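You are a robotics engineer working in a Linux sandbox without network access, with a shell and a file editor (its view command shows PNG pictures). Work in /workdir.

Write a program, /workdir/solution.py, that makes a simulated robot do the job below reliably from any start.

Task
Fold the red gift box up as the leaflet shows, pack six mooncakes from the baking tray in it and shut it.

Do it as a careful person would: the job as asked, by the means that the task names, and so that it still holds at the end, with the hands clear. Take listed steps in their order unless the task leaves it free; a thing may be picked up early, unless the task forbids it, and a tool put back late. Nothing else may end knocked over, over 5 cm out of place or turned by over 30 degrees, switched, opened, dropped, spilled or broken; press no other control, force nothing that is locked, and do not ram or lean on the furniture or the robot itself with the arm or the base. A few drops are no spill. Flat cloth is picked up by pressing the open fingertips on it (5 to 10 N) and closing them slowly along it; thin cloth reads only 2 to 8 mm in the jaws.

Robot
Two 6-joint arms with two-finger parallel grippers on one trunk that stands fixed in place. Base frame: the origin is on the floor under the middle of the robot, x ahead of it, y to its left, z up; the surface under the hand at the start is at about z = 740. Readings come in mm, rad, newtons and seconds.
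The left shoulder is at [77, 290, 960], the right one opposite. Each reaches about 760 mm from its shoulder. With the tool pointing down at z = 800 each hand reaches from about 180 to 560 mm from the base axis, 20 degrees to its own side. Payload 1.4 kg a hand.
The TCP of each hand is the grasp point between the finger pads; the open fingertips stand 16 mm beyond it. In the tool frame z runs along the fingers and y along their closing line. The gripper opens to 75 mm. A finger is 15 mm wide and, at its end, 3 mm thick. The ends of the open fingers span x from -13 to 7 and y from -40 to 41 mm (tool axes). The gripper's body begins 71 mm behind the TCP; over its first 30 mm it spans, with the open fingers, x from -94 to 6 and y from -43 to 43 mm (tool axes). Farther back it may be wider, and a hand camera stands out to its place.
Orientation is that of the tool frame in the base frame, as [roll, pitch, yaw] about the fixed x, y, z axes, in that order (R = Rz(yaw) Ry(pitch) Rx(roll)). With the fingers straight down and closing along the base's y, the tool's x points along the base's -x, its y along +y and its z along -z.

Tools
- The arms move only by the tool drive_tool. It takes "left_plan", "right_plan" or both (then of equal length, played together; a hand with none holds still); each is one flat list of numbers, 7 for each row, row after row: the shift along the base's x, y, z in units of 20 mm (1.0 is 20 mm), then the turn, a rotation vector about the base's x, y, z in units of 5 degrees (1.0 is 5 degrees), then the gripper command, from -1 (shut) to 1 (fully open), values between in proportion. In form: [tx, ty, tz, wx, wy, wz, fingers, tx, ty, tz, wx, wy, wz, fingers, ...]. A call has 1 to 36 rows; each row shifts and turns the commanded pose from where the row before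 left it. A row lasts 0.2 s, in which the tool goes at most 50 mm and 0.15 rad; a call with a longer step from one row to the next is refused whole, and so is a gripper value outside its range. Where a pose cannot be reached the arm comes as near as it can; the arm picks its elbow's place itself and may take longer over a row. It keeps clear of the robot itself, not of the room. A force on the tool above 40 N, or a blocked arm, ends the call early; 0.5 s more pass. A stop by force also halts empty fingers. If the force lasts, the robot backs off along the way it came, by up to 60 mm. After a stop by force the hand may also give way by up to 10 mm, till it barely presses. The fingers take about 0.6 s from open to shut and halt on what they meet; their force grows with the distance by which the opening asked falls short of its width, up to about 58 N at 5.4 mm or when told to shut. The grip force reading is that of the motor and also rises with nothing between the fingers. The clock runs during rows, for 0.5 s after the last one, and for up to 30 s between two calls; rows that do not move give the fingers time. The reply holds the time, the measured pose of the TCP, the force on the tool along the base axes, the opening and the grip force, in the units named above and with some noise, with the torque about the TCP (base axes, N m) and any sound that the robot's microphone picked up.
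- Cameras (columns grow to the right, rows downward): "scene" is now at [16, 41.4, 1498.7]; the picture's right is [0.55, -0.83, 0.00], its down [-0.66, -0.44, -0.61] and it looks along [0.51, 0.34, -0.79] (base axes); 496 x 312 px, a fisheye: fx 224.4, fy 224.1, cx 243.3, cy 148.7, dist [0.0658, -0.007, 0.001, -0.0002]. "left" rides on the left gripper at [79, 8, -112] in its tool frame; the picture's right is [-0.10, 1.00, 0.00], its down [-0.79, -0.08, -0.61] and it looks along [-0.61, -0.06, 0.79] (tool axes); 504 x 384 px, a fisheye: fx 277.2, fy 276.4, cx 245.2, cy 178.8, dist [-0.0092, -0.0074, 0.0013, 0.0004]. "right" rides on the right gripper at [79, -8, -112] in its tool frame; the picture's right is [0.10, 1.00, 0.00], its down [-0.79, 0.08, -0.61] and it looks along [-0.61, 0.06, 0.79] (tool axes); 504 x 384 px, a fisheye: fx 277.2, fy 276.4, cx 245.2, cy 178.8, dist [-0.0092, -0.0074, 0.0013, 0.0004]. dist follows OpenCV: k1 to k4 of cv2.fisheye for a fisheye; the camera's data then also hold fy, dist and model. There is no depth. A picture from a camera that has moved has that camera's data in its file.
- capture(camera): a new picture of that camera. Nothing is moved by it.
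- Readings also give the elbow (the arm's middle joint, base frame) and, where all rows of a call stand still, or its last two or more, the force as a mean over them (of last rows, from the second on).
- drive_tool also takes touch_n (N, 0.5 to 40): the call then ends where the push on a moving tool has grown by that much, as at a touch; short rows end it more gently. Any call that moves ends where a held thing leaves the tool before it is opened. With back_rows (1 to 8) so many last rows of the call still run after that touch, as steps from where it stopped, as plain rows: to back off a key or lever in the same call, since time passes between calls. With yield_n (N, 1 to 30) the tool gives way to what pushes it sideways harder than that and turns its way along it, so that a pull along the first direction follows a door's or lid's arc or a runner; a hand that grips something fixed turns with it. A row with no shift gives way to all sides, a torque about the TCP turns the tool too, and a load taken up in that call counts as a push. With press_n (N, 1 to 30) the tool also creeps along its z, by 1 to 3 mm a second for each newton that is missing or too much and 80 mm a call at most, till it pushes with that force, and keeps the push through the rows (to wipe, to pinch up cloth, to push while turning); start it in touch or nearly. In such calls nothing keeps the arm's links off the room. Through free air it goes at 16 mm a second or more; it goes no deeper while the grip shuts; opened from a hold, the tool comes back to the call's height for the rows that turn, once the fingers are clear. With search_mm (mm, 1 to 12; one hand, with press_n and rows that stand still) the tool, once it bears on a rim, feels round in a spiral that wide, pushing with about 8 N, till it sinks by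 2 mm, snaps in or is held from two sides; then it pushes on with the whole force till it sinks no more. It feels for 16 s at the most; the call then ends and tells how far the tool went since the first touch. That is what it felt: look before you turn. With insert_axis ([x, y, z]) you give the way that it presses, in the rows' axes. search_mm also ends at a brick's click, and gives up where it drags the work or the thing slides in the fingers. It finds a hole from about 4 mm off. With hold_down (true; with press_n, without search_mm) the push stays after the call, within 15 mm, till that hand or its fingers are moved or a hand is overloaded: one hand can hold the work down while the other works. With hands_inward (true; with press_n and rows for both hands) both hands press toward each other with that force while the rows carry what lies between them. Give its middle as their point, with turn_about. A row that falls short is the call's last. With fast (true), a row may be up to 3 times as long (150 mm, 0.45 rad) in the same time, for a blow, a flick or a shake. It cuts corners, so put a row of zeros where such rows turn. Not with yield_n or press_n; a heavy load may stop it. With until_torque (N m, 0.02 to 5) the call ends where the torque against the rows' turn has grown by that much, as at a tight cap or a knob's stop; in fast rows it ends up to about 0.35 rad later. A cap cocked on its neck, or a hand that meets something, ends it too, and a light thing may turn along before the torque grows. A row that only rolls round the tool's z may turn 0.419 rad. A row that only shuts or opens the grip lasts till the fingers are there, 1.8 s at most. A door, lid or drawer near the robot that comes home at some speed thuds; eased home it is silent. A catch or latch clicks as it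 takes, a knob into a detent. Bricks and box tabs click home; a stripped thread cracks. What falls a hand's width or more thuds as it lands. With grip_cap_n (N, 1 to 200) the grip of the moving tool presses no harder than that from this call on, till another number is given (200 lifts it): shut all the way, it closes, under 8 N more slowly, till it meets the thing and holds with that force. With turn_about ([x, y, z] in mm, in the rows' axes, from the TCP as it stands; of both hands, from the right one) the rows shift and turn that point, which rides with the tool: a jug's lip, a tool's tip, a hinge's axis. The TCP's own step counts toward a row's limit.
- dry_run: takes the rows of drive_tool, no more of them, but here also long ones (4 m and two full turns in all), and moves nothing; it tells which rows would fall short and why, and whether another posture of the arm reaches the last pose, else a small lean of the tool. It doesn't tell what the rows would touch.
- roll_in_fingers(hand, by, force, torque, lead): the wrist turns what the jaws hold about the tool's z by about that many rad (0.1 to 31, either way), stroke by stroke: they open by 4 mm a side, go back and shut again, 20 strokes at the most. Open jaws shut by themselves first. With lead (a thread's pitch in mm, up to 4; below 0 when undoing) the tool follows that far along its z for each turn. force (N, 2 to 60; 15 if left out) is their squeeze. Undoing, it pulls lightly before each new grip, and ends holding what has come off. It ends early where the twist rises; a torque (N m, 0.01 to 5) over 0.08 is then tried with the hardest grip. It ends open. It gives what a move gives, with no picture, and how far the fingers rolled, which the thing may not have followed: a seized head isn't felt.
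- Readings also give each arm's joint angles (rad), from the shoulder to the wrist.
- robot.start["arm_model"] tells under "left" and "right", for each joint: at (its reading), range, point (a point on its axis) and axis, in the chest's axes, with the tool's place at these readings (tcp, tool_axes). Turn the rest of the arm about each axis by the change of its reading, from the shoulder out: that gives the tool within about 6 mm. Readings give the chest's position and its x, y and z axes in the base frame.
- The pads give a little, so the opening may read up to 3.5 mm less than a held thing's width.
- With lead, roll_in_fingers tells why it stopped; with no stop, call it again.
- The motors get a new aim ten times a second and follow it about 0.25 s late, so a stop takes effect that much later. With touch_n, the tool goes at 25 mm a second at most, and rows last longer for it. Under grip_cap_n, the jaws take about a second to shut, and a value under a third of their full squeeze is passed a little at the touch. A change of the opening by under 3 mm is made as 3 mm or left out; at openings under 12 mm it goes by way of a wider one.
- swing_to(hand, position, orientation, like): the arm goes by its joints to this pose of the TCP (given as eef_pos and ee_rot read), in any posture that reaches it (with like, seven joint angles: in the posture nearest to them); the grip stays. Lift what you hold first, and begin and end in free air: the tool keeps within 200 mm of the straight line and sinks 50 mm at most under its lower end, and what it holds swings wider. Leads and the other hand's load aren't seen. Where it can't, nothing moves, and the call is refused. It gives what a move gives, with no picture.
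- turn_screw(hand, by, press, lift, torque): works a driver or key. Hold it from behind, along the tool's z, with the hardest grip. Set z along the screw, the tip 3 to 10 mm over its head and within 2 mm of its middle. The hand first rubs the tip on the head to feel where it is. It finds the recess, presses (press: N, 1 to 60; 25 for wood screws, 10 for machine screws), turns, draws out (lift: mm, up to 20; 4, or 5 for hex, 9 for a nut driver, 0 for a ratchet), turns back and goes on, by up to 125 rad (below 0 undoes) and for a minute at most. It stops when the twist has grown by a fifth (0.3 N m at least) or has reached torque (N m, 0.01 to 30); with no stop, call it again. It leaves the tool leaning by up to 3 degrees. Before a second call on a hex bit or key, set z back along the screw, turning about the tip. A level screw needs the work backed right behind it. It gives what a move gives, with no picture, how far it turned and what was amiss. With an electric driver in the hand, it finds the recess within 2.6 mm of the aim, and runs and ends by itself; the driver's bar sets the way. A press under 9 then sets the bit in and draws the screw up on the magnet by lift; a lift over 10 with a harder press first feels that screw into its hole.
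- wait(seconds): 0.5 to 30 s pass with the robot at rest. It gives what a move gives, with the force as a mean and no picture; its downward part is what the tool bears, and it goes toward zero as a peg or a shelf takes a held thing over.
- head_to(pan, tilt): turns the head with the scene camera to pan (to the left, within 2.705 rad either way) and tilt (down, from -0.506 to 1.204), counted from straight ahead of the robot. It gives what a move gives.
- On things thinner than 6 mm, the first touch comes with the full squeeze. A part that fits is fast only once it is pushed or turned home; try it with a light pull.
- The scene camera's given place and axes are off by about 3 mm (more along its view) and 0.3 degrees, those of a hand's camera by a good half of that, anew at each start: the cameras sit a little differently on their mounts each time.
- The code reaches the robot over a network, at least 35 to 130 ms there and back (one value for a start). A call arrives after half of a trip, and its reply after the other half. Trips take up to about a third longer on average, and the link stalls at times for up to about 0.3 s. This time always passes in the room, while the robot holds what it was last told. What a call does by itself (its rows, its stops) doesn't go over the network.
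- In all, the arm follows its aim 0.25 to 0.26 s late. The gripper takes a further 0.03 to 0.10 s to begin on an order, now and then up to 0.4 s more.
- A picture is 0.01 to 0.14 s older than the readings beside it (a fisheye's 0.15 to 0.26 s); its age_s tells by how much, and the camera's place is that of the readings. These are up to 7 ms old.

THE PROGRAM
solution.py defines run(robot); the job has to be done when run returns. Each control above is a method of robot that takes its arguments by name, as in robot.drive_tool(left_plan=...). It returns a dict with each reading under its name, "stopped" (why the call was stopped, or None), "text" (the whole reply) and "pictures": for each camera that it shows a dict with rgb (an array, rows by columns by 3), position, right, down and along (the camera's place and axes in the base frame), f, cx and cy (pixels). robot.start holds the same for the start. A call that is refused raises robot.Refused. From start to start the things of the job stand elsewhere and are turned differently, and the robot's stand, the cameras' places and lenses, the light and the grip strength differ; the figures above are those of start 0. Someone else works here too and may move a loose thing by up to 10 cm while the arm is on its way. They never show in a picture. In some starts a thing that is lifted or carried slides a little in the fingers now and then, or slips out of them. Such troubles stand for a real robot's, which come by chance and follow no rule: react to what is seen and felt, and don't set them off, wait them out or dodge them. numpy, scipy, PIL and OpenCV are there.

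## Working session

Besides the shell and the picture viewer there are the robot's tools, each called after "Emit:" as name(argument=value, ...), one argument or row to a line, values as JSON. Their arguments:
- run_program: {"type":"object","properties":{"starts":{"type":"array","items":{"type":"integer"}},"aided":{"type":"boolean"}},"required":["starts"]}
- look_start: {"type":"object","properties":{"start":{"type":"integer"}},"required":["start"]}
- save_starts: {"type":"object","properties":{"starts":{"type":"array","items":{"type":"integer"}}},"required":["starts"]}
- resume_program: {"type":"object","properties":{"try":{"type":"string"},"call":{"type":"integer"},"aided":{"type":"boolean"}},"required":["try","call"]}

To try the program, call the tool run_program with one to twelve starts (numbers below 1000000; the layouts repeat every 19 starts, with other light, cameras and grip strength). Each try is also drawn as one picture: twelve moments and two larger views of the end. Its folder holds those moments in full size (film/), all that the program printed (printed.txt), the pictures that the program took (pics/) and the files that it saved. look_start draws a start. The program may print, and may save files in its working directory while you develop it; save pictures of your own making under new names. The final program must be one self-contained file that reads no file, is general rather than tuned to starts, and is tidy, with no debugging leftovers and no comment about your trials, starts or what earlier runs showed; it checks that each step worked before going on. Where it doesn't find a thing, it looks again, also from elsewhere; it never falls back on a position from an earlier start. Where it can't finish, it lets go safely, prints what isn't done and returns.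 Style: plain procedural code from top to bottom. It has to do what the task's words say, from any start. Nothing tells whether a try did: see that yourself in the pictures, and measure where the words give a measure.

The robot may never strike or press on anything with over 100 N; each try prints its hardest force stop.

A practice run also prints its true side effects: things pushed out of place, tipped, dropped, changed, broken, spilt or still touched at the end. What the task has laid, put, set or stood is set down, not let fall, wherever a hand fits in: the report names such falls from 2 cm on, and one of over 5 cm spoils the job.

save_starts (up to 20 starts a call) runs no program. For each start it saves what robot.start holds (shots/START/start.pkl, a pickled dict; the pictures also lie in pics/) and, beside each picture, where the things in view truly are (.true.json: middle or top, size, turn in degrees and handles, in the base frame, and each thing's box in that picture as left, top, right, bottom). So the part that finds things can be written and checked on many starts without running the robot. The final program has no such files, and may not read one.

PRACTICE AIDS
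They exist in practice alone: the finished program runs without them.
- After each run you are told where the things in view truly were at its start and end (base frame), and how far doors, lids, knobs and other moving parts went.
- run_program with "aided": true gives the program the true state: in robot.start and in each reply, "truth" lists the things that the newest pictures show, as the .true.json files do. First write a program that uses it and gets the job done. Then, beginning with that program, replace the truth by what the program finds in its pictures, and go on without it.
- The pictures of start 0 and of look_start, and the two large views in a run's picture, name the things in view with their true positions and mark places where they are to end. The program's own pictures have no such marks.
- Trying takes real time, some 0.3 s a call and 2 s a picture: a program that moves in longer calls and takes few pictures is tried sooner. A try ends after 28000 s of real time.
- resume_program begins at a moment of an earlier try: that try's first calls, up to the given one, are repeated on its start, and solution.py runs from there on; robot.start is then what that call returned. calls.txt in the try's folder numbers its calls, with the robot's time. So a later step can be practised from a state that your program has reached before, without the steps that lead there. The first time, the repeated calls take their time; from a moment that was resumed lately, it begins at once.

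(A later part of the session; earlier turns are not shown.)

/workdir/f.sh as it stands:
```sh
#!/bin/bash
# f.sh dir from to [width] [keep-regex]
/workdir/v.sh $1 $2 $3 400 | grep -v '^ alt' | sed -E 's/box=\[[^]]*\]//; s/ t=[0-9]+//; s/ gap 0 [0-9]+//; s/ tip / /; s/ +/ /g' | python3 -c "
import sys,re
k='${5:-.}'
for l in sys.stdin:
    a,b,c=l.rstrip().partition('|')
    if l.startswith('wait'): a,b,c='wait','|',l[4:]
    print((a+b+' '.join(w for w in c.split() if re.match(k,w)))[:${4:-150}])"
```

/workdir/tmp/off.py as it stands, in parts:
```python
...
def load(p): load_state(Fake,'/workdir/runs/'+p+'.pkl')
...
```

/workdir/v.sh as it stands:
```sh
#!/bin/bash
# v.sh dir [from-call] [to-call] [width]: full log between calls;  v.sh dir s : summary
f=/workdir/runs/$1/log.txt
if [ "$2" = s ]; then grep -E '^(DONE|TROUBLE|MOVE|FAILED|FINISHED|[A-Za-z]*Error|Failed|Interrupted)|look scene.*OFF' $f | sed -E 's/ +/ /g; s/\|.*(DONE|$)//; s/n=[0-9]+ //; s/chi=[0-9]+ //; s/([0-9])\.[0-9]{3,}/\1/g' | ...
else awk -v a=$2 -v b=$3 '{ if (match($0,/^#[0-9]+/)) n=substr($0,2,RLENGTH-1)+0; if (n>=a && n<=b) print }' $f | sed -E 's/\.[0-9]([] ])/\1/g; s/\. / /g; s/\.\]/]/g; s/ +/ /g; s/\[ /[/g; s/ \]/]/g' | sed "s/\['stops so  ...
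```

```bash
cd /workdir; ./f.sh 089_start31 242 262 130 '(lbe|ls|front|back)=' | cut -c1-130; ./s.sh 089_start25 380 | cut -c1-130
```

```text
#243 r [-453 -316 244] e [-0 0 -0] [] F [1 -1 1] gap 75 0 |
#244 l [42 220 242] e [1 -0 -1] [] F [-0 -0 -1] gap 74 0 |
#245 look scene n=321 ok=0.99 chi=1 mis=537 box [402 222 44] err [-10 1 0] |
#242 look right n=152 ok=0.99 chi=2 mis=-887 box [402 222 44] err [-10 1 0] |
DONE folding the right front ear in call 245 t 596 |ls=84 lbe=86
===== starting the front wall
PLAN 0 tilt l (-10, -118) z[0 -0 -1]x[-1 0 -0]
#246 l [-12 -104 109] e [-2 -2 1] [] F [-1 4 0] gap 43 0 |
#247 look left n=160 ok=1.00 chi=5 mis=-602 box [402 222 44] err [-10 1 0] |
#249 l [-12 -101 18] e [-2 -0 0] [0, 90] F [0 -1 1] gap 43 0 |front=0
#250 l [-14 -99 16] e [-4 1 -2] [0, 90] F [-2 3 -0] gap 2 51 |front=0
#251 l [-69 -100 73] e [-2 1 -1] [68, 90] F [2 3 1] gap 2 52 |front=56
wait|front=56
#253 l [-12 -101 90] e [-2 0 -2] [26] F [-0 -0 -3] gap 44 0 |front=28
#255 l [40 220 243] e [-2 0 -0] [] F [1 -1 0] gap 74 0 |front=28
#256 look scene n=336 ok=0.99 chi=8 mis=491 box [404 223 43] err [-10 1 0] |front=28
#254 look left n=152 ok=0.97 chi=4 mis=-721 box [405 223 43] err [-9 1 0] |
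DONE starting the front wall call 256 t 625 |ls=84 lbe=86 front=28
===== rolling the front wall over the ears
PLAN 0 lock r z[0 -0 -1]x[0 1 0] hold ('left side', (35, 118)) z[-0 0 -1]x[-1 0 0]
#257 l [52 101 104] e [0 0 2] [] F [-2 1 0] gap 50 0 |
#258 look left n=137 ok=0.95 chi=6 mis=1104 box [405 223 43] err [-9 1 0] |
#260 l [34 101 21] e [-0 -0 3] [] F [-0 0 1] gap 50 0 |ls=86 lbe=72
#261 l [32 100 20] e [-2 -1 2] [] F [0 -0 3] gap 2 52 |ls=89 lbe=14
#262 l [32 99 19] e [-2 -2 1] [90] F [-3 1 15] gap 2 52 |ls=89 lbe=13
#389 srw | rw=52 
#400 frw | rw=102 
#426 rbw |  
#445 ff !swcs@455 | back=37 lid=41 ~lid=17/41 ~flap=53/0
#459 mrfc mv |  ~front=98/89 ~back=50/37 ~lid=19/41
#467 pm1 |  ~lid=28/41 ~flap=27/0
#495 pm2 |  ~lid=28/41 ~flap=26/0
#511 pm3 | rw=88 ~lid=29/41 ~flap=25/0
#536 ff | flap=39 
#545 pm4 |  
#565 pm5 |  
#581 pm6 |  
#598 sl !phm@611 | lid=62 flap=43 ~back=59/38 ~lid=14/41 ~flap=63/43
#615 sl !phm@617 |  
#619 sl !phm@633 | lbe=92 flap=70 ~back=60/37 ~lid=9/40 ~flap=70/43
#637 sl !phm@639 |  
#641 sl !phm@660 | lbe=106 lid=42 flap=64 ~back=51/39 ~lid=28/42 ~flap=60/43
#665 sl !phm@667 | rw=84 
#669 sl !bhm@688 | flap=59 ~back=53/37 ~lid=20/41 ~flap=60/43
#693 sl mv !phm@705 |  
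#707 sl !phm@720 | flap=43 
#723 sl !phm@736 |  
#739 sl !phm@752 |  
FAILED
```

```bash
cd /workdir; ./v.sh 089_start25 426 466 400 | sed -E 's/ t=[0-9]+//; s/ +/ /g; s/box=\[[^]]*\]//; s/ F \[[^]]*\]//; s/ n=[0-9]+//' | cut -c1-170; grep -h -A3 "===== raising the back" runs/089_start{19,20,24,29,32}/log.txt | grep PLAN | cut -c1-150; for s in 19 20 24 29 32; do ./s.sh 089_start$s | grep -E " (sbw|rbw|ff|flw|frw) " | cut -d' ' -f2- | tr '\n' ';'; echo; done
```

```text
#427 r tip [-53 -436 241] e [-2 -1 -1] [] gap 74 0 |  rw=102 back=12 
#428 l tip [-30 294 243] e [-2 -0 -2] [] gap 75 0 |  back=12 
#429 look scene ok=1.00 chi=0 mis=7561 box [324 116 3] err [-2 4 0] OFF front=94/89 | back=12
 alt -553 0.96 -> 4648 0.61 {'right wing': 52}
#426 look right ok=0.96 chi=2 mis=-589 box [324 116 3] err [-2 4 0] | rw=102
DONE folding the right wing call 429 t 1003 | lfe=90 ls=90 inner=90 top=89 front=89 lbe=86 lw=102 back=12 rbe=82 rs=89
===== raising the back wall
PLAN 0 twist l (225, 114) z[0 0 -0]x[-0 -0 -0] hold ('front', (-94, -60)) z[0 0 -0]x[0 -0 -0]
#430 r tip [-75 -96 92] e [-2 -2 -4] [] gap 49 0 |  
#431 look right ok=0.89 chi=11 mis=-166 box [324 116 3] err [-2 4 0] | 
#433 r tip [-74 -61 16] e [-1 -1 -2] [] gap 49 0 |  
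#434 r tip [-74 -60 16] e [-1 -0 -2] [] gap 8 56 |  
#435 r tip [-73 -61 16] e [-0 -1 -2] [90] gap 8 55 |  front=90 
#436 l tip [201 79 116] e [-2 0 0] [] gap 43 0 |  front=90 
#437 look left ok=0.99 chi=1 mis=2651 box [322 117 3] err [-3 5 0] | front=90
#439 l tip [215 92 47] e [-3 -0 -0] [11] gap 43 0 |  front=90 
#440 l tip [215 93 46] e [-3 0 -1] [11] gap 2 11 |  front=90 
#441 l tip [59 94 146] e [1 1 1] [90] gap 2 12 |  front=90 lid=3 lbe=89 
wait  front=90 lid=3 lbe=89
#443 l tip [135 80 159] e [-0 -0 -2] [43] gap 29 0 |  front=90 rbe=85 
#444 r tip [-75 -95 93] e [-4 -0 -3] [] gap 50 0 |  
#446 l tip [-29 294 243] e [-3 0 -1] [] gap 75 0 |  rbe=85 back=37 rw=102 
#447 r tip [-51 -436 239] e [-3 -0 -3] [] gap 75 0 |  
#448 look scene ok=1.00 chi=2 mis=7595 box [323 115 2] err [-2 3 -0] OFF front=94/89 | 
 alt 1426 0.96 -> 1551 0.97 {'back': 11}
#445 look left ok=0.96 chi=2 mis=1400 box [323 115 2] err [-2 3 -0] OFF front=94/89 | 
DONE raising the back wall call 448 t 1052 | lfe=90 ls=90 inner=91 top=89 front=89 lbe=87 lw=102 back=12 rbe=82 rs=89
===== folding the flap
PLAN 0 twist r (288, -68) z[0 0 -0]x[0 -0 -0]
#449 r tip [212 -140 118] e [-22 -7 -42] [] gap 75 0 |  rw=102 rbe=85 back=37 
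#450 look right ok=0.18 chi=0 mis=14003 box [323 115 2] err [-2 3 -0] | rw=102 rbe=85 back=37
#451 look scene ok=1.00 chi=0 mis=7600 box [323 115 2] err [-2 3 -0] | rw=102 rbe=85 back=37
#453 r tip [232 -69 143] e [-0 -1 5] [45] gap 75 0 |  flap=0 
#454 r tip [213 -67 139] e [-19 0 1] [45] gap 47 55 |  rw=97 flap=12 lid=22 rbe=83 back=29 
#455 r tip [212 -62 158] e [-4 5 27] [100] gap 0 43 stopped in row 9 (right hand): the held thing left the tool; the commanded pose is now the measured one |  rw=88 rbe=1
TROUBLE a stroke was cut short
#456 r tip [213 -62 158] e 0 gap 12 0 |  rw=88 rbe=88 lid=41 
#457 r tip [199 -114 174] e [0 0 -8] [] gap 12 0 |  rw=88 rbe=88 
#458 r tip [-44 -435 239] e [0 -0 -3] [] gap 74 0 |  lid=41 
 alt 104977 0 -> 5617 0.98 {'x': 414, 'y': 270, 'yaw': 15}
 alt 5617 0.98 -> 5440 0.93 {'flap': 48}
#459 look scene ok=0.93 chi=15 mis=5207 box [405 262 14] err [-4 7 1] OFF front=94/89 lid=17/41 flap=53/0 | lid=41
DONE folding the flap call 459 t 1078 | lfe=90 ls=90 inner=91 top=89 front=89 lbe=87 lw=102 back=37 lid=41 rbe=85 rs=89 rw=102
===== making room for the cakes
 place [385 150 38] 3 19.0
 place [405 190 28] 10 25.0
 place [345 190 38] 11 22.0
MOVE [405 262 14] [385 150 38] inf 0.0
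PLAN 0 shift l (-40, 122) z[-0 0 -1]x[-1 -0 -0]
#460 l tip [-41 94 111] e [-1 0 -0] [] gap 44 0 |  
#461 look left ok=0.70 chi=22 mis=190 box [406 262 13] err [-3 7 0] OFF front=96/89 back=48/37 lid=20/41 | 
#462 look scene ok=0.99 chi=1 mis=3040 box [406 262 13] err [-3 7 0] OFF front=96/89 back=49/37 lid=19/41 | 
#464 l tip [-41 100 22] e [-1 -0 0] [] gap 44 0 |  
#465 l tip [-43 99 20] e [-3 -0 -1] [] gap 2 26 |  
#466 l tip [-124 -32 101] e [-0 -1 0] [] gap 44 0 |  
PLAN    0 twist l (205, 114) z[ 0.3  0.2 -0.9]x[-1.  -0.  -0.3] hold ((-42, -66),) z[ 0.   0.5 -0.9]x[-0.  -0.9 -0.5]
PLAN    0 twist l (225, 114) z[ 0.1  0.2 -1. ]x[-1.  -0.  -0.1] hold ((-42, -66),) z[ 0.   0.5 -0.9]x[-0.  -0.9 -0.5]
PLAN    0 twist l (225, 114) z[ 0.4  0.2 -0.9]x[-0.9 -0.  -0.4] hold ('front', (-94, -60)) z[ 0.   0.4 -0.9]x[ 0.  -0.9 -0.4]
PLAN    0 twist l (225, 114) z[ 0.2  0.3 -0.9]x[-1.  -0.  -0.2] hold ((-42, -66),) z[ 0.   0.5 -0.9]x[-0.  -0.9 -0.5]
PLAN    0 twist l (225, 114) z[ 0.3  0.2 -0.9]x[-0.9 -0.  -0.3] hold ((-42, -66),) z[ 0.   0.5 -0.9]x[-0.  -0.9 -0.5]
sbw | back=9 ;flw | lw=101 ;frw | rw=102 ;rbw |  ;ff | back=34 flap=51 ;
sbw | back=13 ~top=90/81 ~inner=89/98;flw mv !swcs@408 |  ~top=90/81 ~inner=89/98;flw | lw=100 ;frw !swcs@454 un |  ;frw | rw=101 ;rbw | back=35 ~inner=89/98;ff mv | flap=51 ;
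sbw | back=15 ;flw mv | lw=101 ;frw | rw=102 ;rbw | back=39 ;ff un | flap=51 ;
sbw | rbe=86 back=18 ;flw | lw=82 rw=9 ;flw | lw=103 ;frw | rw=102 ;rbw | back=34 ;ff un | back=30 flap=52 ;
sbw | back=14 ;flw | lw=102 ;frw | rw=46 ;frw | rw=98 ;rbw |  ;ff mv | back=31 flap=51 ;
```

```bash
cd /workdir; grep -E "^#(449|453|454) |PLAN" runs/089_start25/log.txt | grep -B1 -A2 "^#449" | cut -c1-330; sed -n 449p runs/089_start25/calls.txt | cut -c1-200; python3 - <<'EOF'
import cv2,numpy as np
d='/workdir/runs/089_start25/'
a=cv2.imread(d+'v450_right.jpg'); b=cv2.imread(d+'v451_scene.jpg')
a=cv2.resize(a,None,fx=.5,fy=.5); b=cv2.resize(b,None,fx=384/b.shape[0],fy=384/b.shape[0])
cv2.imwrite('/workdir/tmp/a.png',np.hstack([a,b]))
EOF
```

```text
PLAN    0 twist r (288, -68) z[ 0.   0.9 -0.3]x[ 0.1 -0.3 -0.9]
#449 t=1059 r tip [ 212.9 -140.8  118.5] e [-22.4  -7.  -42.6] [] F [ 1.1 -0.7 -0.2] gap 75.0 0.0  | box=[326 112 741   3   0] rw=102 rbe=85 back=37 
#453 t=1062 r tip [232.  -69.6 143. ] e [-0.2 -1.6  5.6] [45] F [-0.2 -0.2  0.5] gap 75.0 0.0  | box=[324 113 742   4   0] flap=0 
#454 t=1065 r tip [213.  -67.4 139. ] e [-19.1   0.6   1.6] [45] F [0.7 1.  4.3] gap 47.2 55.0  | box=[335  88 742  15   0] rw=97 flap=12 lid=22 rbe=83 back=29 
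449 1059.3 s drive_tool
```

View /workdir/tmp/a.png

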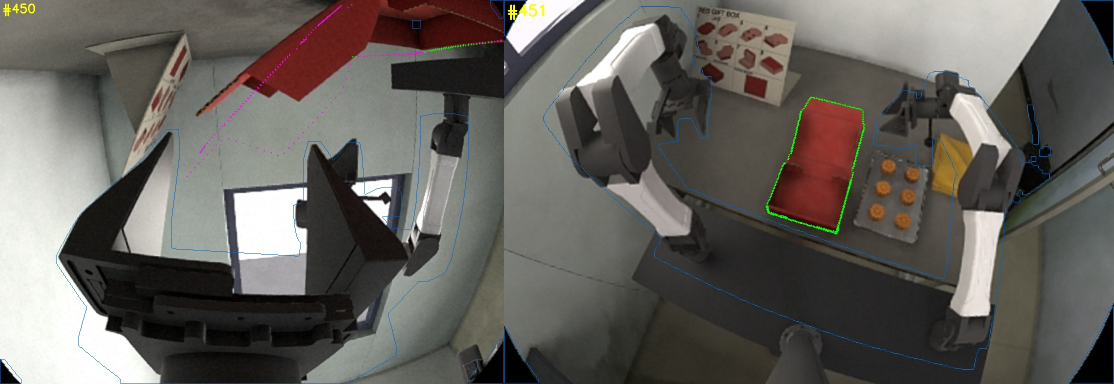

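```bash
cd /workdir; cat > tmp/t10.py <<'EOF'
import pickle,numpy as np,glob,json
np.set_printoptions(precision=1,suppress=True,linewidth=200)
for n in ('431','450'):
    v=pickle.load(open(f'runs/089_start25/w{n}_right.pkl','rb'))[0]
    print(v['q'], (np.linalg.inv(v['read'])@v['given'])[:3,3], v['read'][:3,3])
st=pickle.load(open('runs/089_start25/state_448.pkl','rb')) if False else None
s=pickle.load(open(glob.glob('shots/*/start.pkl')[0],'rb')); print(np.degrees(s['arm_model']['right']['range']).round())
EOF
python3 tmp/t10.py; ls runs/089_start25/pics | grep -E "^0?4(49|50|51)" ; for s in 19 20 24 29 32; do grep -A3 "===== folding the flap" runs/089_start$s/log.txt | grep PLAN | cut -c1-100; done
```

```text
[ 52.5  19.1 113.7  31.7  73.7 -33.5] [  78.8   -7.6 -112.3] [258.2  -4.  845.6]
[ 13.5  78.   21.   69.8  20.9 -54.6] [  82.3   -7.6 -111. ] [549.1 -36.8 866.8]
[[-148.  173.]
 [ -88.  118.]
 [   0.    0.]
 [   2.  175.]
 [ -88.   88.]
 [   2.  178.]
 [-118.  118.]]
PLAN    0 twist r (288, -68) z[ 0.   0.9 -0.3]x[ 0.1 -0.3 -0.9]
PLAN    0 twist r (288, -68) z[ 0.1  0.9 -0.3]x[ 0.1 -0.3 -0.9]
PLAN    0 twist r (288, -68) z[ 0.   0.9 -0.3]x[ 0.1 -0.3 -0.9]
```

```bash
cd /workdir; for s in 19 24 29 32; do echo "-- $s"; ./f.sh 089_start$s 500 900 125 '(lid|back|flap)=' | grep -A9 -E "\[90, 78, 116\]" | grep -vE "^#[0-9]+ l \[1|gap 7" | tail -7; done; grep -ho "gap 4[3-9]\.[0-9] [0-9.]*" runs/089_start*/log.txt | awk '$3>0.5 && $3<20{print int($3)}' | sort -n | uniq -c | tr '\n' ' '
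```

```text
-- 19
#627 r [-47 0 67] e [-5 -12 -9] [90, 78, 116] F [-4 -1 2] gap 32 2 |back=88 flap=111 lid=81
#628 r [-83 0 42] e [-10 -5 -4] [90, 90, 92] F [-2 -2 10] gap 32 1 |back=87 flap=95 lid=91
wait|back=87 flap=95 lid=91
#630 r [-83 5 88] e [-4 -0 -5] [90, 90, 92] F [0 0 -2] gap 32 0 |back=87 flap=89 lid=90
#634 look scene n=387 ok=1.00 chi=2 mis=6094 box [383 147 36] err [2 -2 -1] |lid=90 back=87 flap=89
DONE shutting the lid call 634 t 1394 |back=87 flap=89 lid=90
DONE pressing the lid down call 634 t 1394 |back=87 flap=89 lid=90
-- 24
#608 r [-43 6 70] e [4 -4 4] [90, 78, 116] F [-2 -0 3] gap 31 3 |back=90 flap=125 lid=76
#609 r [-70 8 56] e [3 2 10] [90, 90, 92] F [-3 -3 14] gap 31 4 |flap=122 back=90 lid=84
wait|flap=122 back=90 lid=84
#611 r [-82 5 89] e [-3 0 -5] [90, 90, 92] F [0 -1 -1] gap 31 0 |back=86 flap=92 lid=80
#615 look scene n=391 ok=0.99 chi=31 mis=8438 box [363 133 34] err [6 -4 -1] |lid=80 back=86 flap=92
DONE shutting the lid call 615 t 1309 |back=86 lid=80 flap=92
===== pressing the lid down
-- 29
#665 r [-45 1 69] e [-2 -10 -6] [90, 78, 116] F [-5 -0 2] gap 32 2 |back=89 flap=114 lid=80
#666 r [-84 -1 42] e [-11 -7 -3] [90, 90, 92] F [-4 -2 12] gap 31 0 |back=88 flap=88 lid=91
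wait|back=87 flap=88 lid=92
#668 r [-82 3 90] e [-3 -2 -3] [90, 90, 92] F [0 0 -2] gap 31 0 |back=87 flap=88 lid=91
#672 look scene n=393 ok=1.00 chi=4 mis=5339 box [382 148 36] err [-2 0 -1] OFF rs=94/89 |lid=91 back=87 flap=88
DONE shutting the lid call 672 t 1393 |back=87 lid=91 flap=88
DONE pressing the lid down call 672 t 1393 |back=87 lid=91 flap=88
-- 32
#659 r [-45 5 72] e [-5 -6 -2] [90, 78, 116] F [-7 -2 4] gap 35 3 |back=90 flap=99 lid=77
#660 r [-85 0 48] e [-9 -5 1] [90, 90, 92] F [-3 -3 14] gap 35 0 |back=88 flap=90 lid=89
wait|back=88 flap=90 lid=89
#662 r [-87 4 88] e [-6 -1 -6] [90, 90, 92] F [1 0 -0] gap 35 0 |back=88 flap=89 lid=89
#666 look scene n=398 ok=0.99 chi=3 mis=2987 box [353 144 36] err [-5 -2 -0] OFF top=90/83 inner=89/97 rs=93/89 |lid=90 back=
DONE shutting the lid call 666 t 1398 |lid=90 back=87 flap=88
DONE pressing the lid down call 666 t 1398 |lid=90 back=87 flap=88
      4 0      74 1      82 2       9 3       4 4      34 5       6 6 
```

```bash
cd /workdir; for s in 20 23 32; do grep -n -B3 "stopped in row.*force" runs/089_start$s/log.txt | sed -E 's/ t=[0-9]+//; s/ +/ /g; s/box=\[[^]]*\]//; s/; the commanded.*one//' | cut -c1-210 | tail -4; echo; done;  ./f.sh 089_start30 158 177 120 '(rbe|rs|back)=' | tail -12
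```

```text
489-PLAN 0 sweep l (200, 138) z[-0. -0. -1.]x[-0.2 -1. 0. ] hold ((145, -60),) z[ 0.5 0.5 -0.8]x[-0.7 0.7 0. ]
490-#405 r tip [145.1 -62.4 100.3] e [ 0.1 -2.4 0.3] [] F [-5. -3.3 -0.3] gap 0.0 46.1 |  lid=-2 rs=90 
491-#406 look right n=100 ok=0.97 chi=3 mis=-430 box [307. 232.3 9.8] err [-2. 4.3 0.8] | lid=-2 rs=90
492:#408 r tip [145.7 -57.7 4.3] e [0.7 2.3 1.3] [0] F [ 1.6 1. -0.7] gap 0.0 46.4 stopped in row 18 (right hand): the force on the tool passed its limit at 40 N (the readings are from after the stop) |  back=1

682-#609 r tip [-88.1 -26.8 13.9] e [-21.6 1.2 3.9] [] F [-4. -0.7 18.9] gap 33.3 6.0 |  front=30 top=61 ls=91 inner=40 rfe=75 rs=81 
683-#610 r tip [-89.4 -28.1 13.1] e [-22.9 -0.1 3.1] [] F [-4. 3.1 21.2] gap 33.3 6.5 |  front=30 top=62 ls=91 inner=40 rfe=75 rs=81 
684-#611 r tip [-88.6 -27.1 21.6] e [-22.1 0.9 11.6] [] F [-5.3 -1.6 24.8] gap 20.9 49.8 |  front=42 ls=91 inner=22 lfe=88 rfe=74 rs=78 
685:#612 r tip [-89.7 -28.4 14.2] e [-23.2 -0.4 4.2] [] F [-0.5 0.4 1. ] gap 30.2 1.3 stopped in row 1 (right hand): the force on the tool passed its limit at 42 N (the readings are from after the stop) |  top=

237-PLAN 0 sweep l (-123, 143) z[-0. -0. -1.]x[-0.5 -0.9 -0. ] hold ((0, -66),) z[ 0. 0.5 -0.9]x[-0. -0.9 -0.5]
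238-#209 r tip [ -0.5 -64.1 105.3] e [-0.5 -3.4 2.5] [] F [-3.1 -2.6 -0.1] gap 0.0 39.0 |  rs=80 rbe=85 rfe=-10 
239-#210 look right n=238 ok=1.00 chi=13 mis=-1565 box [404.7 170.9 6.7] err [-5.3 -0.1 -0.3] | rs=80 rbe=85 rfe=-10
240:#212 r tip [ -2.1 -61.2 7.1] e [-2.1 -0.5 1.2] [] F [ 0.3 0.3 -1. ] gap 0.0 0.0 stopped in row 10 (right hand): the force on the tool passed its limit at 40 N (the readings are from after the stop) |  rs=80

#167 l [123 -96 10] e [-1 -1 1] [17] F [-4 3 0] |rbe=12 rs=95
#168 l [125 -93 16] e [-0 -9 3] [34] F [-6 0 1] |rbe=14 back=-2 rs=102
#169 l [126 -93 17] e [-1 -10 5] [34] F [-1 -1 0] |rbe=14 back=-2 rs=104
#170 l [128 -92 17] e [-1 -10 6] [34] F [5 -6 3] |rbe=14 back=-3 rs=106
#171 l [125 -86 17] e [8 -14 6] [51] F [1 -4 0] |rbe=15 back=-5
#172 l [125 -85 16] e [9 -15 6] [51] F [7 -5 2] |rbe=15 back=-5
#173 l [125 -85 16] e [9 -15 5] [51] F [6 -5 3] |rbe=15 back=-5
#174 l [125 -77 21] e [22 -22 9] [68] F [9 -7 1] |rbe=19 back=-9
#175 l [125 -76 20] e [22 -26 11] [68] F [4 -6 3] |rbe=19 back=-9
#176 l [125 -76 19] e [21 -25 12] [68] F [0 -3 3] |rbe=19 back=-9
TROUBLE a stroke was cut short
#177 l [125 -55 78] e [-4 -0 -7] [] F [0 -0 -1] |
```

```bash
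cd /workdir/src; wc -l *.py; cat p1_base.py p2_belief.py
```

```text
    78 dev.py
   246 p1_base.py
   144 p2_belief.py
   149 p3_move.py
   477 p4_vision.py
   285 p5_plan.py
   483 p6_strokes.py
   401 p7_steps.py
   249 p8_top.py
  2512 total
"""Fold the red gift box, pack six mooncakes from the tray in it and shut it.

Lengths are in mm.  The box frame has its origin on the table under the middle of the box's
floor, u (x) toward the lid, v (y) to the left and z up.  Poses are 4 x 4 matrices.
"""
import re
from collections import Counter
from contextlib import suppress
from functools import partial
from itertools import repeat
from types import SimpleNamespace

import cv2
import numpy as np
from scipy.ndimage import gaussian_filter, map_coordinates
from scipy.spatial.distance import cdist
from scipy.spatial.transform import Rotation

HANDS = ("left", "right")
TABLE = 740.0
X, Y, Z = np.eye(3)
CUBE = np.array([(x, y, z) for x in (-1, 1) for y in (-1, 1) for z in (-1, 1)])


class Failed(Exception):
    """A step did not work out and cannot be repaired."""


class Interrupted(Exception):
    """A stroke cannot go on as planned, but may be tried anew."""


# ---------------------------------------------------------------- geometry

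def unit(v):
    v = np.asarray(v, float)
    return v / (np.linalg.norm(v, axis=-1, keepdims=True) + 1e-12)


def turn(axis, degrees):
    """Rotation matrix about a unit axis."""
    x, y, z = axis
    k = np.array([[0, -z, y], [z, 0, -x], [-y, x, 0]])
    a = np.radians(degrees)
    return np.eye(3) + np.sin(a) * k + (1 - np.cos(a)) * k @ k


def from_rotvec(w):
    """Rotation matrix of a rotation vector given in degrees."""
    return turn(unit(w), np.linalg.norm(w))


def to_rotvec(rot):
    """Rotation vector of a matrix, in degrees."""
    s = np.array([rot[2, 1] - rot[1, 2], rot[0, 2] - rot[2, 0], rot[1, 0] - rot[0, 1]]) / 2
    c = (np.trace(rot) - 1) / 2
    if c < -0.9:
        return Rotation.from_matrix(rot).as_rotvec(degrees=True)
    return unit(s) * np.degrees(np.arctan2(np.linalg.norm(s), c))


def pose(rot=np.eye(3), place=(0, 0, 0)):
    t = np.eye(4)
    t[:3, :3], t[:3, 3] = rot, place
    return t


def inverse(t):
    return pose(t[:3, :3].T, -t[:3, :3].T @ t[:3, 3])


def carry(t, points):
    return np.asarray(points, float) @ t[:3, :3].T + t[:3, 3]


def about(point, axis, degrees):
    """The motion that turns about the line through a point."""
    rot = turn(axis, degrees)
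    return pose(rot, point - rot @ point)


def shifted(t, by):
    return pose(t[:3, :3], t[:3, 3] + by)


def nudged(t, step):
    """Shift a pose by step[:3] and turn it about its own origin by step[3:]."""
    return pose(from_rotvec(step[3:]) @ t[:3, :3], t[:3, 3] + step[:3])


def difference(a, b):
    """The step that nudges pose b into pose a."""
    return np.r_[a[:3, 3] - b[:3, 3], to_rotvec(a[:3, :3] @ b[:3, :3].T)]


# ---------------------------------------------------------------- the arms

JOINTS = [0, 1, 3, 4, 5, 6]
TIP = 16.0
DOWN = np.diag([-1.0, 1.0, -1.0])
SHOULDER, UPPER_ARM, FOREARM, CRANK, WRIST, HAND, HAND_SIDE = 20.0, 264.0, 245.0, 60.0, 74.0, 166.3, 44.0


def arm_from(hand, model, chest):
    """An arm with all its joints at zero: a point and the axis of each joint, and the tool's pose."""
    s = 1 if hand == "left" else -1
    base = np.array([*model["point"][0][:2], model["point"][1][2]]) + chest
    links = [0 * X, SHOULDER * X, UPPER_ARM * Z, FOREARM * Z - CRANK * X, WRIST * Z, 0 * X]
    points = base + np.cumsum(links, 0)
    return SimpleNamespace(side=s, base=base, range=np.degrees(model["range"])[JOINTS], points=points,
                           axes=np.array([-s * Z, Y, Y, Y, -s * X, Y]),
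                           tool=pose(turn(X, 90 * s), points[5] + (HAND_SIDE, -s * HAND, 0)))


def chain(arm, q):
    """Tool pose, and a point and the axis of each joint, at joint angles q (degrees)."""
    rot, shift = np.eye(3), np.zeros(3)
    points, axes = np.empty((6, 3)), np.empty((6, 3))
    for i in range(6):
        points[i], axes[i] = rot @ arm.points[i] + shift, rot @ arm.axes[i]
        rot = rot @ turn(arm.axes[i], q[i])
        shift = points[i] - rot @ arm.points[i]
    return pose(rot, shift) @ arm.tool, points, axes


def joints_for(arm, tool):
    """Joint angles for a tool pose or an array of them.  They may lie outside the joints' ranges."""
    x, z = tool[..., :3, 0], tool[..., :3, 2]
    wrist = tool[..., :3, 3] - HAND * z - HAND_SIDE * x - arm.base
    out = unit(wrist * (1, 1, 0))
    pitch = np.arctan2((z * out).sum(-1), z[..., 2]) % (2 * np.pi)
    swing = np.arccos(np.clip(-arm.side * (z * np.cross(Z, out)).sum(-1), -1, 1))
    up = np.cos(pitch)[..., None] * out - np.sin(pitch)[..., None] * Z
    roll = np.arctan2(-arm.side * (np.cross(up, x) * z).sum(-1), (up * x).sum(-1))
    ahead, high = (wrist * out).sum(-1) - SHOULDER - WRIST * np.sin(pitch), wrist[..., 2] - WRIST * np.cos(pitch)
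    fore = np.hypot(FOREARM, CRANK)
    c = (ahead ** 2 + high ** 2 - UPPER_ARM ** 2 - fore ** 2) / (2 * UPPER_ARM * fore)
    bend = np.arccos(np.clip(c, -1, 1)) - np.maximum(c - 1, 0)
    shoulder = np.arctan2(ahead, high) - np.arctan2(fore * np.sin(bend), UPPER_ARM + fore * np.cos(bend))
    elbow = bend + np.arctan2(CRANK, FOREARM)
    pan = -arm.side * np.arctan2(out[..., 1], out[..., 0])
    return np.degrees(np.stack([pan, shoulder, elbow, pitch - shoulder - elbow, swing, roll], -1))


def slack(arm, q):
    """By how many degrees the joints stay off their stops, and the elbow off a stretched arm."""
    low = np.maximum(arm.range[:, 0], (-180, -180, 25, -180, 10, -180))
    high = np.minimum(arm.range[:, 1], (180, 180, 180, 180, 170, 180))
    return np.minimum(q - low, high - q).min(-1)


def weight_on_joints(tool, points, axes):
    """Rough torque of the arm's own weight about each joint, N m."""
    centres = [(points[1] + points[2]) / 2, (points[2] + points[3]) / 2, points[4], (points[5] + tool[:3, 3]) / 2]
    torque = np.zeros(6)
    for centre, mass, last in zip(centres, (1.4, 1.0, 0.8, 0.8), (2, 3, 4, 6)):
        arm = centre - points[:last]
        torque[:last] -= 9.81e-3 * mass * (axes[:last, 0] * arm[:, 1] - axes[:last, 1] * arm[:, 0])
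    return torque


# What an arm's readings hide: joint offsets, sag, play, an offset of the tool, an offset of the
# whole arm, the seat of the camera, and a remainder that changes from pose to pose.
OFFSET, SAG, PLAY, TOOL, STAND, SEAT, REST = (slice(6 * i, 6 * i + 6) for i in range(7))
ARM_SPREAD = np.r_[1.2, 1, 1.5, 2, 1.2, 2,  0, 0.06, 0.12, 0.5, 0.5, 0.5,  [0.08] * 6,  3, 3, 4, 0.3, 0.3, 0.8,
                   3, 3, 3, 0.3, 0.5, 0.3,  1.5, 1.5, 1.5, 0.2, 0.2, 0.2,  0.7, 0.7, 0.5, 0.12, 0.12, 0.12]
ARM_USUAL = np.zeros(42)
ARM_USUAL[SAG] = 0, 0.06, 0.05, 0.5, 0.6, 0.6


def true_tool(arm, q, read, sense, hidden):
    """Where the tool really is when it reads so, its joints having last turned in this sense."""
    tool, points, axes = chain(arm, q)
    bent = chain(arm, q + hidden[OFFSET] + hidden[SAG] * weight_on_joints(tool, points, axes) + hidden[PLAY] * sense)[0]
    real = nudged(read, difference(bent, tool)) @ nudged(np.eye(4), hidden[TOOL])
    middle = np.array([350, 130, TABLE])
    real = shifted(nudged(np.eye(4), hidden[STAND]) @ shifted(real, -middle), middle)
    return nudged(real, hidden[REST])


def gripper_parts(gap):
    """Convex pieces of the gripper in the tool frame: two fingers in two pieces each, body, wrist, camera."""
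    def slab(x0, x1, y0, y1, z):
        return [(x, y, z) for x in (x0, x1) for y in (y0, y1)]
    parts = []
    for s in (1, -1):
        y = s * gap / 2
        knuckle = slab(-28, 6, y, y + s * 7, -13)
        parts.append(slab(-6, 6, y, y + s * 2, TIP) + knuckle)
        parts.append(knuckle + slab(-62, 6, y, y + s * 22, -50) + slab(-94, 6, y, y + s * 23, -70))
    parts.append(slab(-94, 6, -43, 43, -62) + slab(-94, 6, -43, 43, -95))
    parts.append(slab(-78, -10, -34, 34, -95) + slab(-78, -10, -34, 34, -200))
    parts.append(slab(64, 98, -22, 22, -100) + slab(64, 98, -22, 22, -135) + slab(-15, -10, -6, 6, -130))
    return [np.array(p, float) for p in parts]


# ---------------------------------------------------------------- the box

CARD = 3.0


def both_ways(half):
    return half + [(u, -v) for u, v in half[::-1]]


def blank_panels():
    """Each panel of the flat blank: its parent, a point and the axis of its crease, its outline."""
    panels = {
        "floor": (None, (0, 0), Y, both_ways([(-76.5, 101.5), (76.5, 101.5)])),
        "front": ("floor", (-76.5, 0), Y, both_ways([(-125.5, 103), (-76.5, 103)])),
        "top": ("front", (-125.5, 0), Y, both_ways([(-132.4, 99), (-125.5, 99)])),
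        "inner": ("top", (-132.4, 0), Y, both_ways([(-179, 38.5), (-182, 39.5), (-182, 71), (-179, 73), (-179, 96.3), (-132.4, 99)])),
        "back": ("floor", (76.5, 0), -Y, both_ways([(76.5, 102), (125.7, 102)])),
        "lid": ("back", (125.7, 0), -Y, both_ways([(125.7, 97), (270, 97)])),
        "flap": ("lid", (270, 0), -Y, both_ways([(270, 91.8), (311, 81)])),
    }
    for name, s in (("left", 1), ("right", -1)):
        sided = {
            "side": ("floor", (0, 101.5), s * X, [(-73.3, 101.5), (-73.3, 151.2), (73.3, 151.2), (73.3, 101.5)]),
            "front ear": (name + " side", (-73.3, 127), Y, [(-73.3, 105), (-132.3, 105), (-132.3, 139.5), (-110, 149.2), (-73.3, 149.2)]),
            "back ear": (name + " side", (73.3, 127), -Y, [(73.3, 105), (73.3, 149.2), (108, 149.2), (130.4, 139.5), (130.4, 105)]),
            "wing": ("lid", (198, 97), s * X, [(132.5, 97), (133.5, 102), (139.4, 110.7), (147.5, 120.2), (162, 130.4),
                                               (178.7, 138.6), (247.4, 138.6), (263.5, 97)]),
        }
        for part, (parent, (u, v), axis, outline) in sided.items():
            panels[f"{name} {part}"] = (parent, (u, s * v), axis, [(a, s * b) for a, b in outline][::s])
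    return {name: SimpleNamespace(parent=parent, pivot=np.array([*pivot, CARD / 2]), axis=axis, outline=np.array(outline, float))
            for name, (parent, pivot, axis, outline) in panels.items()}


PANELS = blank_panels()
CREASES = list(PANELS)[1:]


def with_children(crease):
    return [crease] + [name for child, p in PANELS.items() if p.parent == crease for name in with_children(child)]


def panel_poses(angles):
    """For each panel, the motion from the flat blank to its place, with creases bent by these angles."""
    poses = {"floor": np.eye(4)}
    for name in CREASES:
        p = PANELS[name]
        poses[name] = poses[p.parent] @ about(p.pivot, p.axis, angles.get(name, 0.0))
    return poses


# ---------------------------------------------------------------- what the program knows

# One Gaussian belief holds the box's pose, its creases, the seat of the head's camera and what
# each arm's readings hide.  Every picture refines it.
BOX, BENDS, HEAD = slice(0, 6), slice(6, 20), slice(20, 26)
ARMS = {"left": slice(26, 68), "right": slice(68, 110)}
SHAPE = ["x", "y", "z", "roll", "pitch", "yaw", *CREASES]
S = SimpleNamespace()
FLEX = 0.09


def begin(robot):
    S.robot, S.now = robot, robot.start
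    S.arm = {h: arm_from(h, robot.start["arm_model"][h], np.array(robot.start["chest position"])) for h in HANDS}
    S.aim = {h: read_pose(h) for h in HANDS}
    S.gap = {h: S.now[h + "_finger_gap"] for h in HANDS}
    S.sense = {h: np.zeros(6) for h in HANDS}
    S.goal = {h: None for h in HANDS}
    S.blocks, S.things, S.cakes, S.packed, S.clicks, S.setbacks = {}, {}, {}, [], 0, 0
    S.unseen, S.finished, S.tries, S.guesses, S.gaze = {}, set(), Counter(), [], None
    S.holding, S.worked = set(), set()
    S.mean = np.r_[350, 150, TABLE, np.zeros(23), ARM_USUAL, ARM_USUAL]
    S.cov = np.diag(np.r_[100, 100, 0.05, 0.01, 0.01, 45, [0.3] * 14, 2.5, 2.5, 4, 0.3, 0.3, 0.3, ARM_SPREAD, ARM_SPREAD] ** 2)


def read_pose(hand):
    return pose(Rotation.from_euler("xyz", S.now[hand + "_ee_rot"]).as_matrix(), S.now[hand + "_eef_pos"])


def read_joints(hand):
    return joints_for(S.arm[hand], read_pose(hand))


def tool_pose(hand):
    """The true pose of the tool.  Under load the links flex by a share of what the joints give."""
    arm, q = S.arm[hand], read_joints(hand)
    strain = joints_for(arm, S.aim[hand]) - q
    strain -= np.clip(strain, -1, 1)
    flexed = nudged(read_pose(hand), difference(chain(arm, q - FLEX * strain)[0], chain(arm, q)[0]))
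    return true_tool(arm, q, flexed, S.sense[hand], S.mean[ARMS[hand]])


def box_pose(values=None):
    x, y, z, roll, pitch, yaw = S.mean[BOX] if values is None else values
    return pose(turn(Z, yaw) @ from_rotvec([roll, pitch, 0]), (x, y, z))


def bends():
    return dict(zip(CREASES, S.mean[BENDS]))


def box_place():
    """The box's x, y and yaw."""
    return S.mean[[0, 1, 5]]


def expect(changes, spread):
    """Replace some entries of the belief by fresh guesses."""
    for name, value in changes.items():
        index = SHAPE.index(name)
        S.cov[index, :] = S.cov[:, index] = 0
        S.mean[index], S.cov[index, index] = value, (spread / 2 if name == "yaw" else spread) ** 2


def shape_with(changes):
    """The box's pose and creases as believed, but for these changes."""
    return np.array([changes.get(name, value) for name, value in zip(SHAPE, S.mean)])


DOUBLE_WALL = {"top": 90, "inner": 89, "left front ear": 90, "right front ear": 90}


def locked(name):
    """Whether a crease is held fast inside the double wall."""
    return S.clicks >= 2 and name in DOUBLE_WALL


def doubt(name, by):
    """Grow less sure of one entry of the belief, up to a limit."""
    index = SHAPE.index(name)
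    if locked(name):
        expect({name: DOUBLE_WALL[name]}, 1)
    else:
        S.cov[index, index] += np.clip(64 - S.cov[index, index], 0, by ** 2)


def box_may_have_moved(by):
    for name, spread in (("x", by), ("y", by), ("yaw", by / 2.5)):
        doubt(name, spread)


def ask(control, **options):
    """Call one of the robot's controls, and listen for the clicks of the box's tabs."""
    try:
        reply = getattr(S.robot, control)(**options)
    except S.robot.Refused as refusal:
        raise Interrupted(f"the robot refuses: {refusal}")
    S.clicks += str(reply.get("heard")).count("click")
    S.calls += 1; S.last = reply if 'truth' in reply else S.last  #D
    if reply.get("heard"): log('HEARD', S.calls, reply["heard"])  #D
    return reply


def act(control, **options):
    """Make the robot move or wait, and note its readings.  The remainder of an arm's error fades as the arm moves."""
    before = {h: read_joints(h) for h in HANDS}
    S.now = ask(control, **options)
    for h in HANDS:
        moved = read_joints(h) - before[h]
        S.sense[h] = np.clip(S.sense[h] + moved / 0.3, -1, 1)
        keep = np.exp(-np.linalg.norm(moved) / 40)
        rest = np.arange(110)[ARMS[h]][REST]
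        S.mean[rest] *= keep
        S.cov[rest, :] *= keep
        S.cov[:, rest] *= keep
        S.cov[rest, rest] += (1 - keep ** 2) * ARM_SPREAD[REST] ** 2


def learn(error, spread):
    """Update the belief by one measurement: error() tells how far the belief is off it."""
    mean, now = S.mean, error()
    slope = np.zeros(len(mean))
    for i, step in enumerate(0.05 * np.eye(len(mean))):
        S.mean = mean + step
        slope[i] = (error() - now) / 0.05
    gain = S.cov @ slope / (slope @ S.cov @ slope + spread ** 2)
    S.mean, S.cov = mean - gain * now, S.cov - np.outer(gain, slope @ S.cov)


def fingertips(hand):
    """The true corners of both fingers' ends."""
    half = S.now[hand + "_finger_gap"] / 2
    return carry(tool_pose(hand), [(x, s * y, TIP) for x in (-6, 6) for s in (1, -1) for y in (half, half + 2)])


def tip_in_box(hand):
    """Where the middle between the fingers' ends is, in the box frame."""
    return carry(inverse(box_pose()) @ tool_pose(hand), TIP * Z)


def rests_on(hand, level):
    """Learn from a hand whose lowest fingertip bears on something this high above the table."""
    learn(lambda: fingertips(hand)[:, 2].min() - TABLE - level, 0.8)
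```

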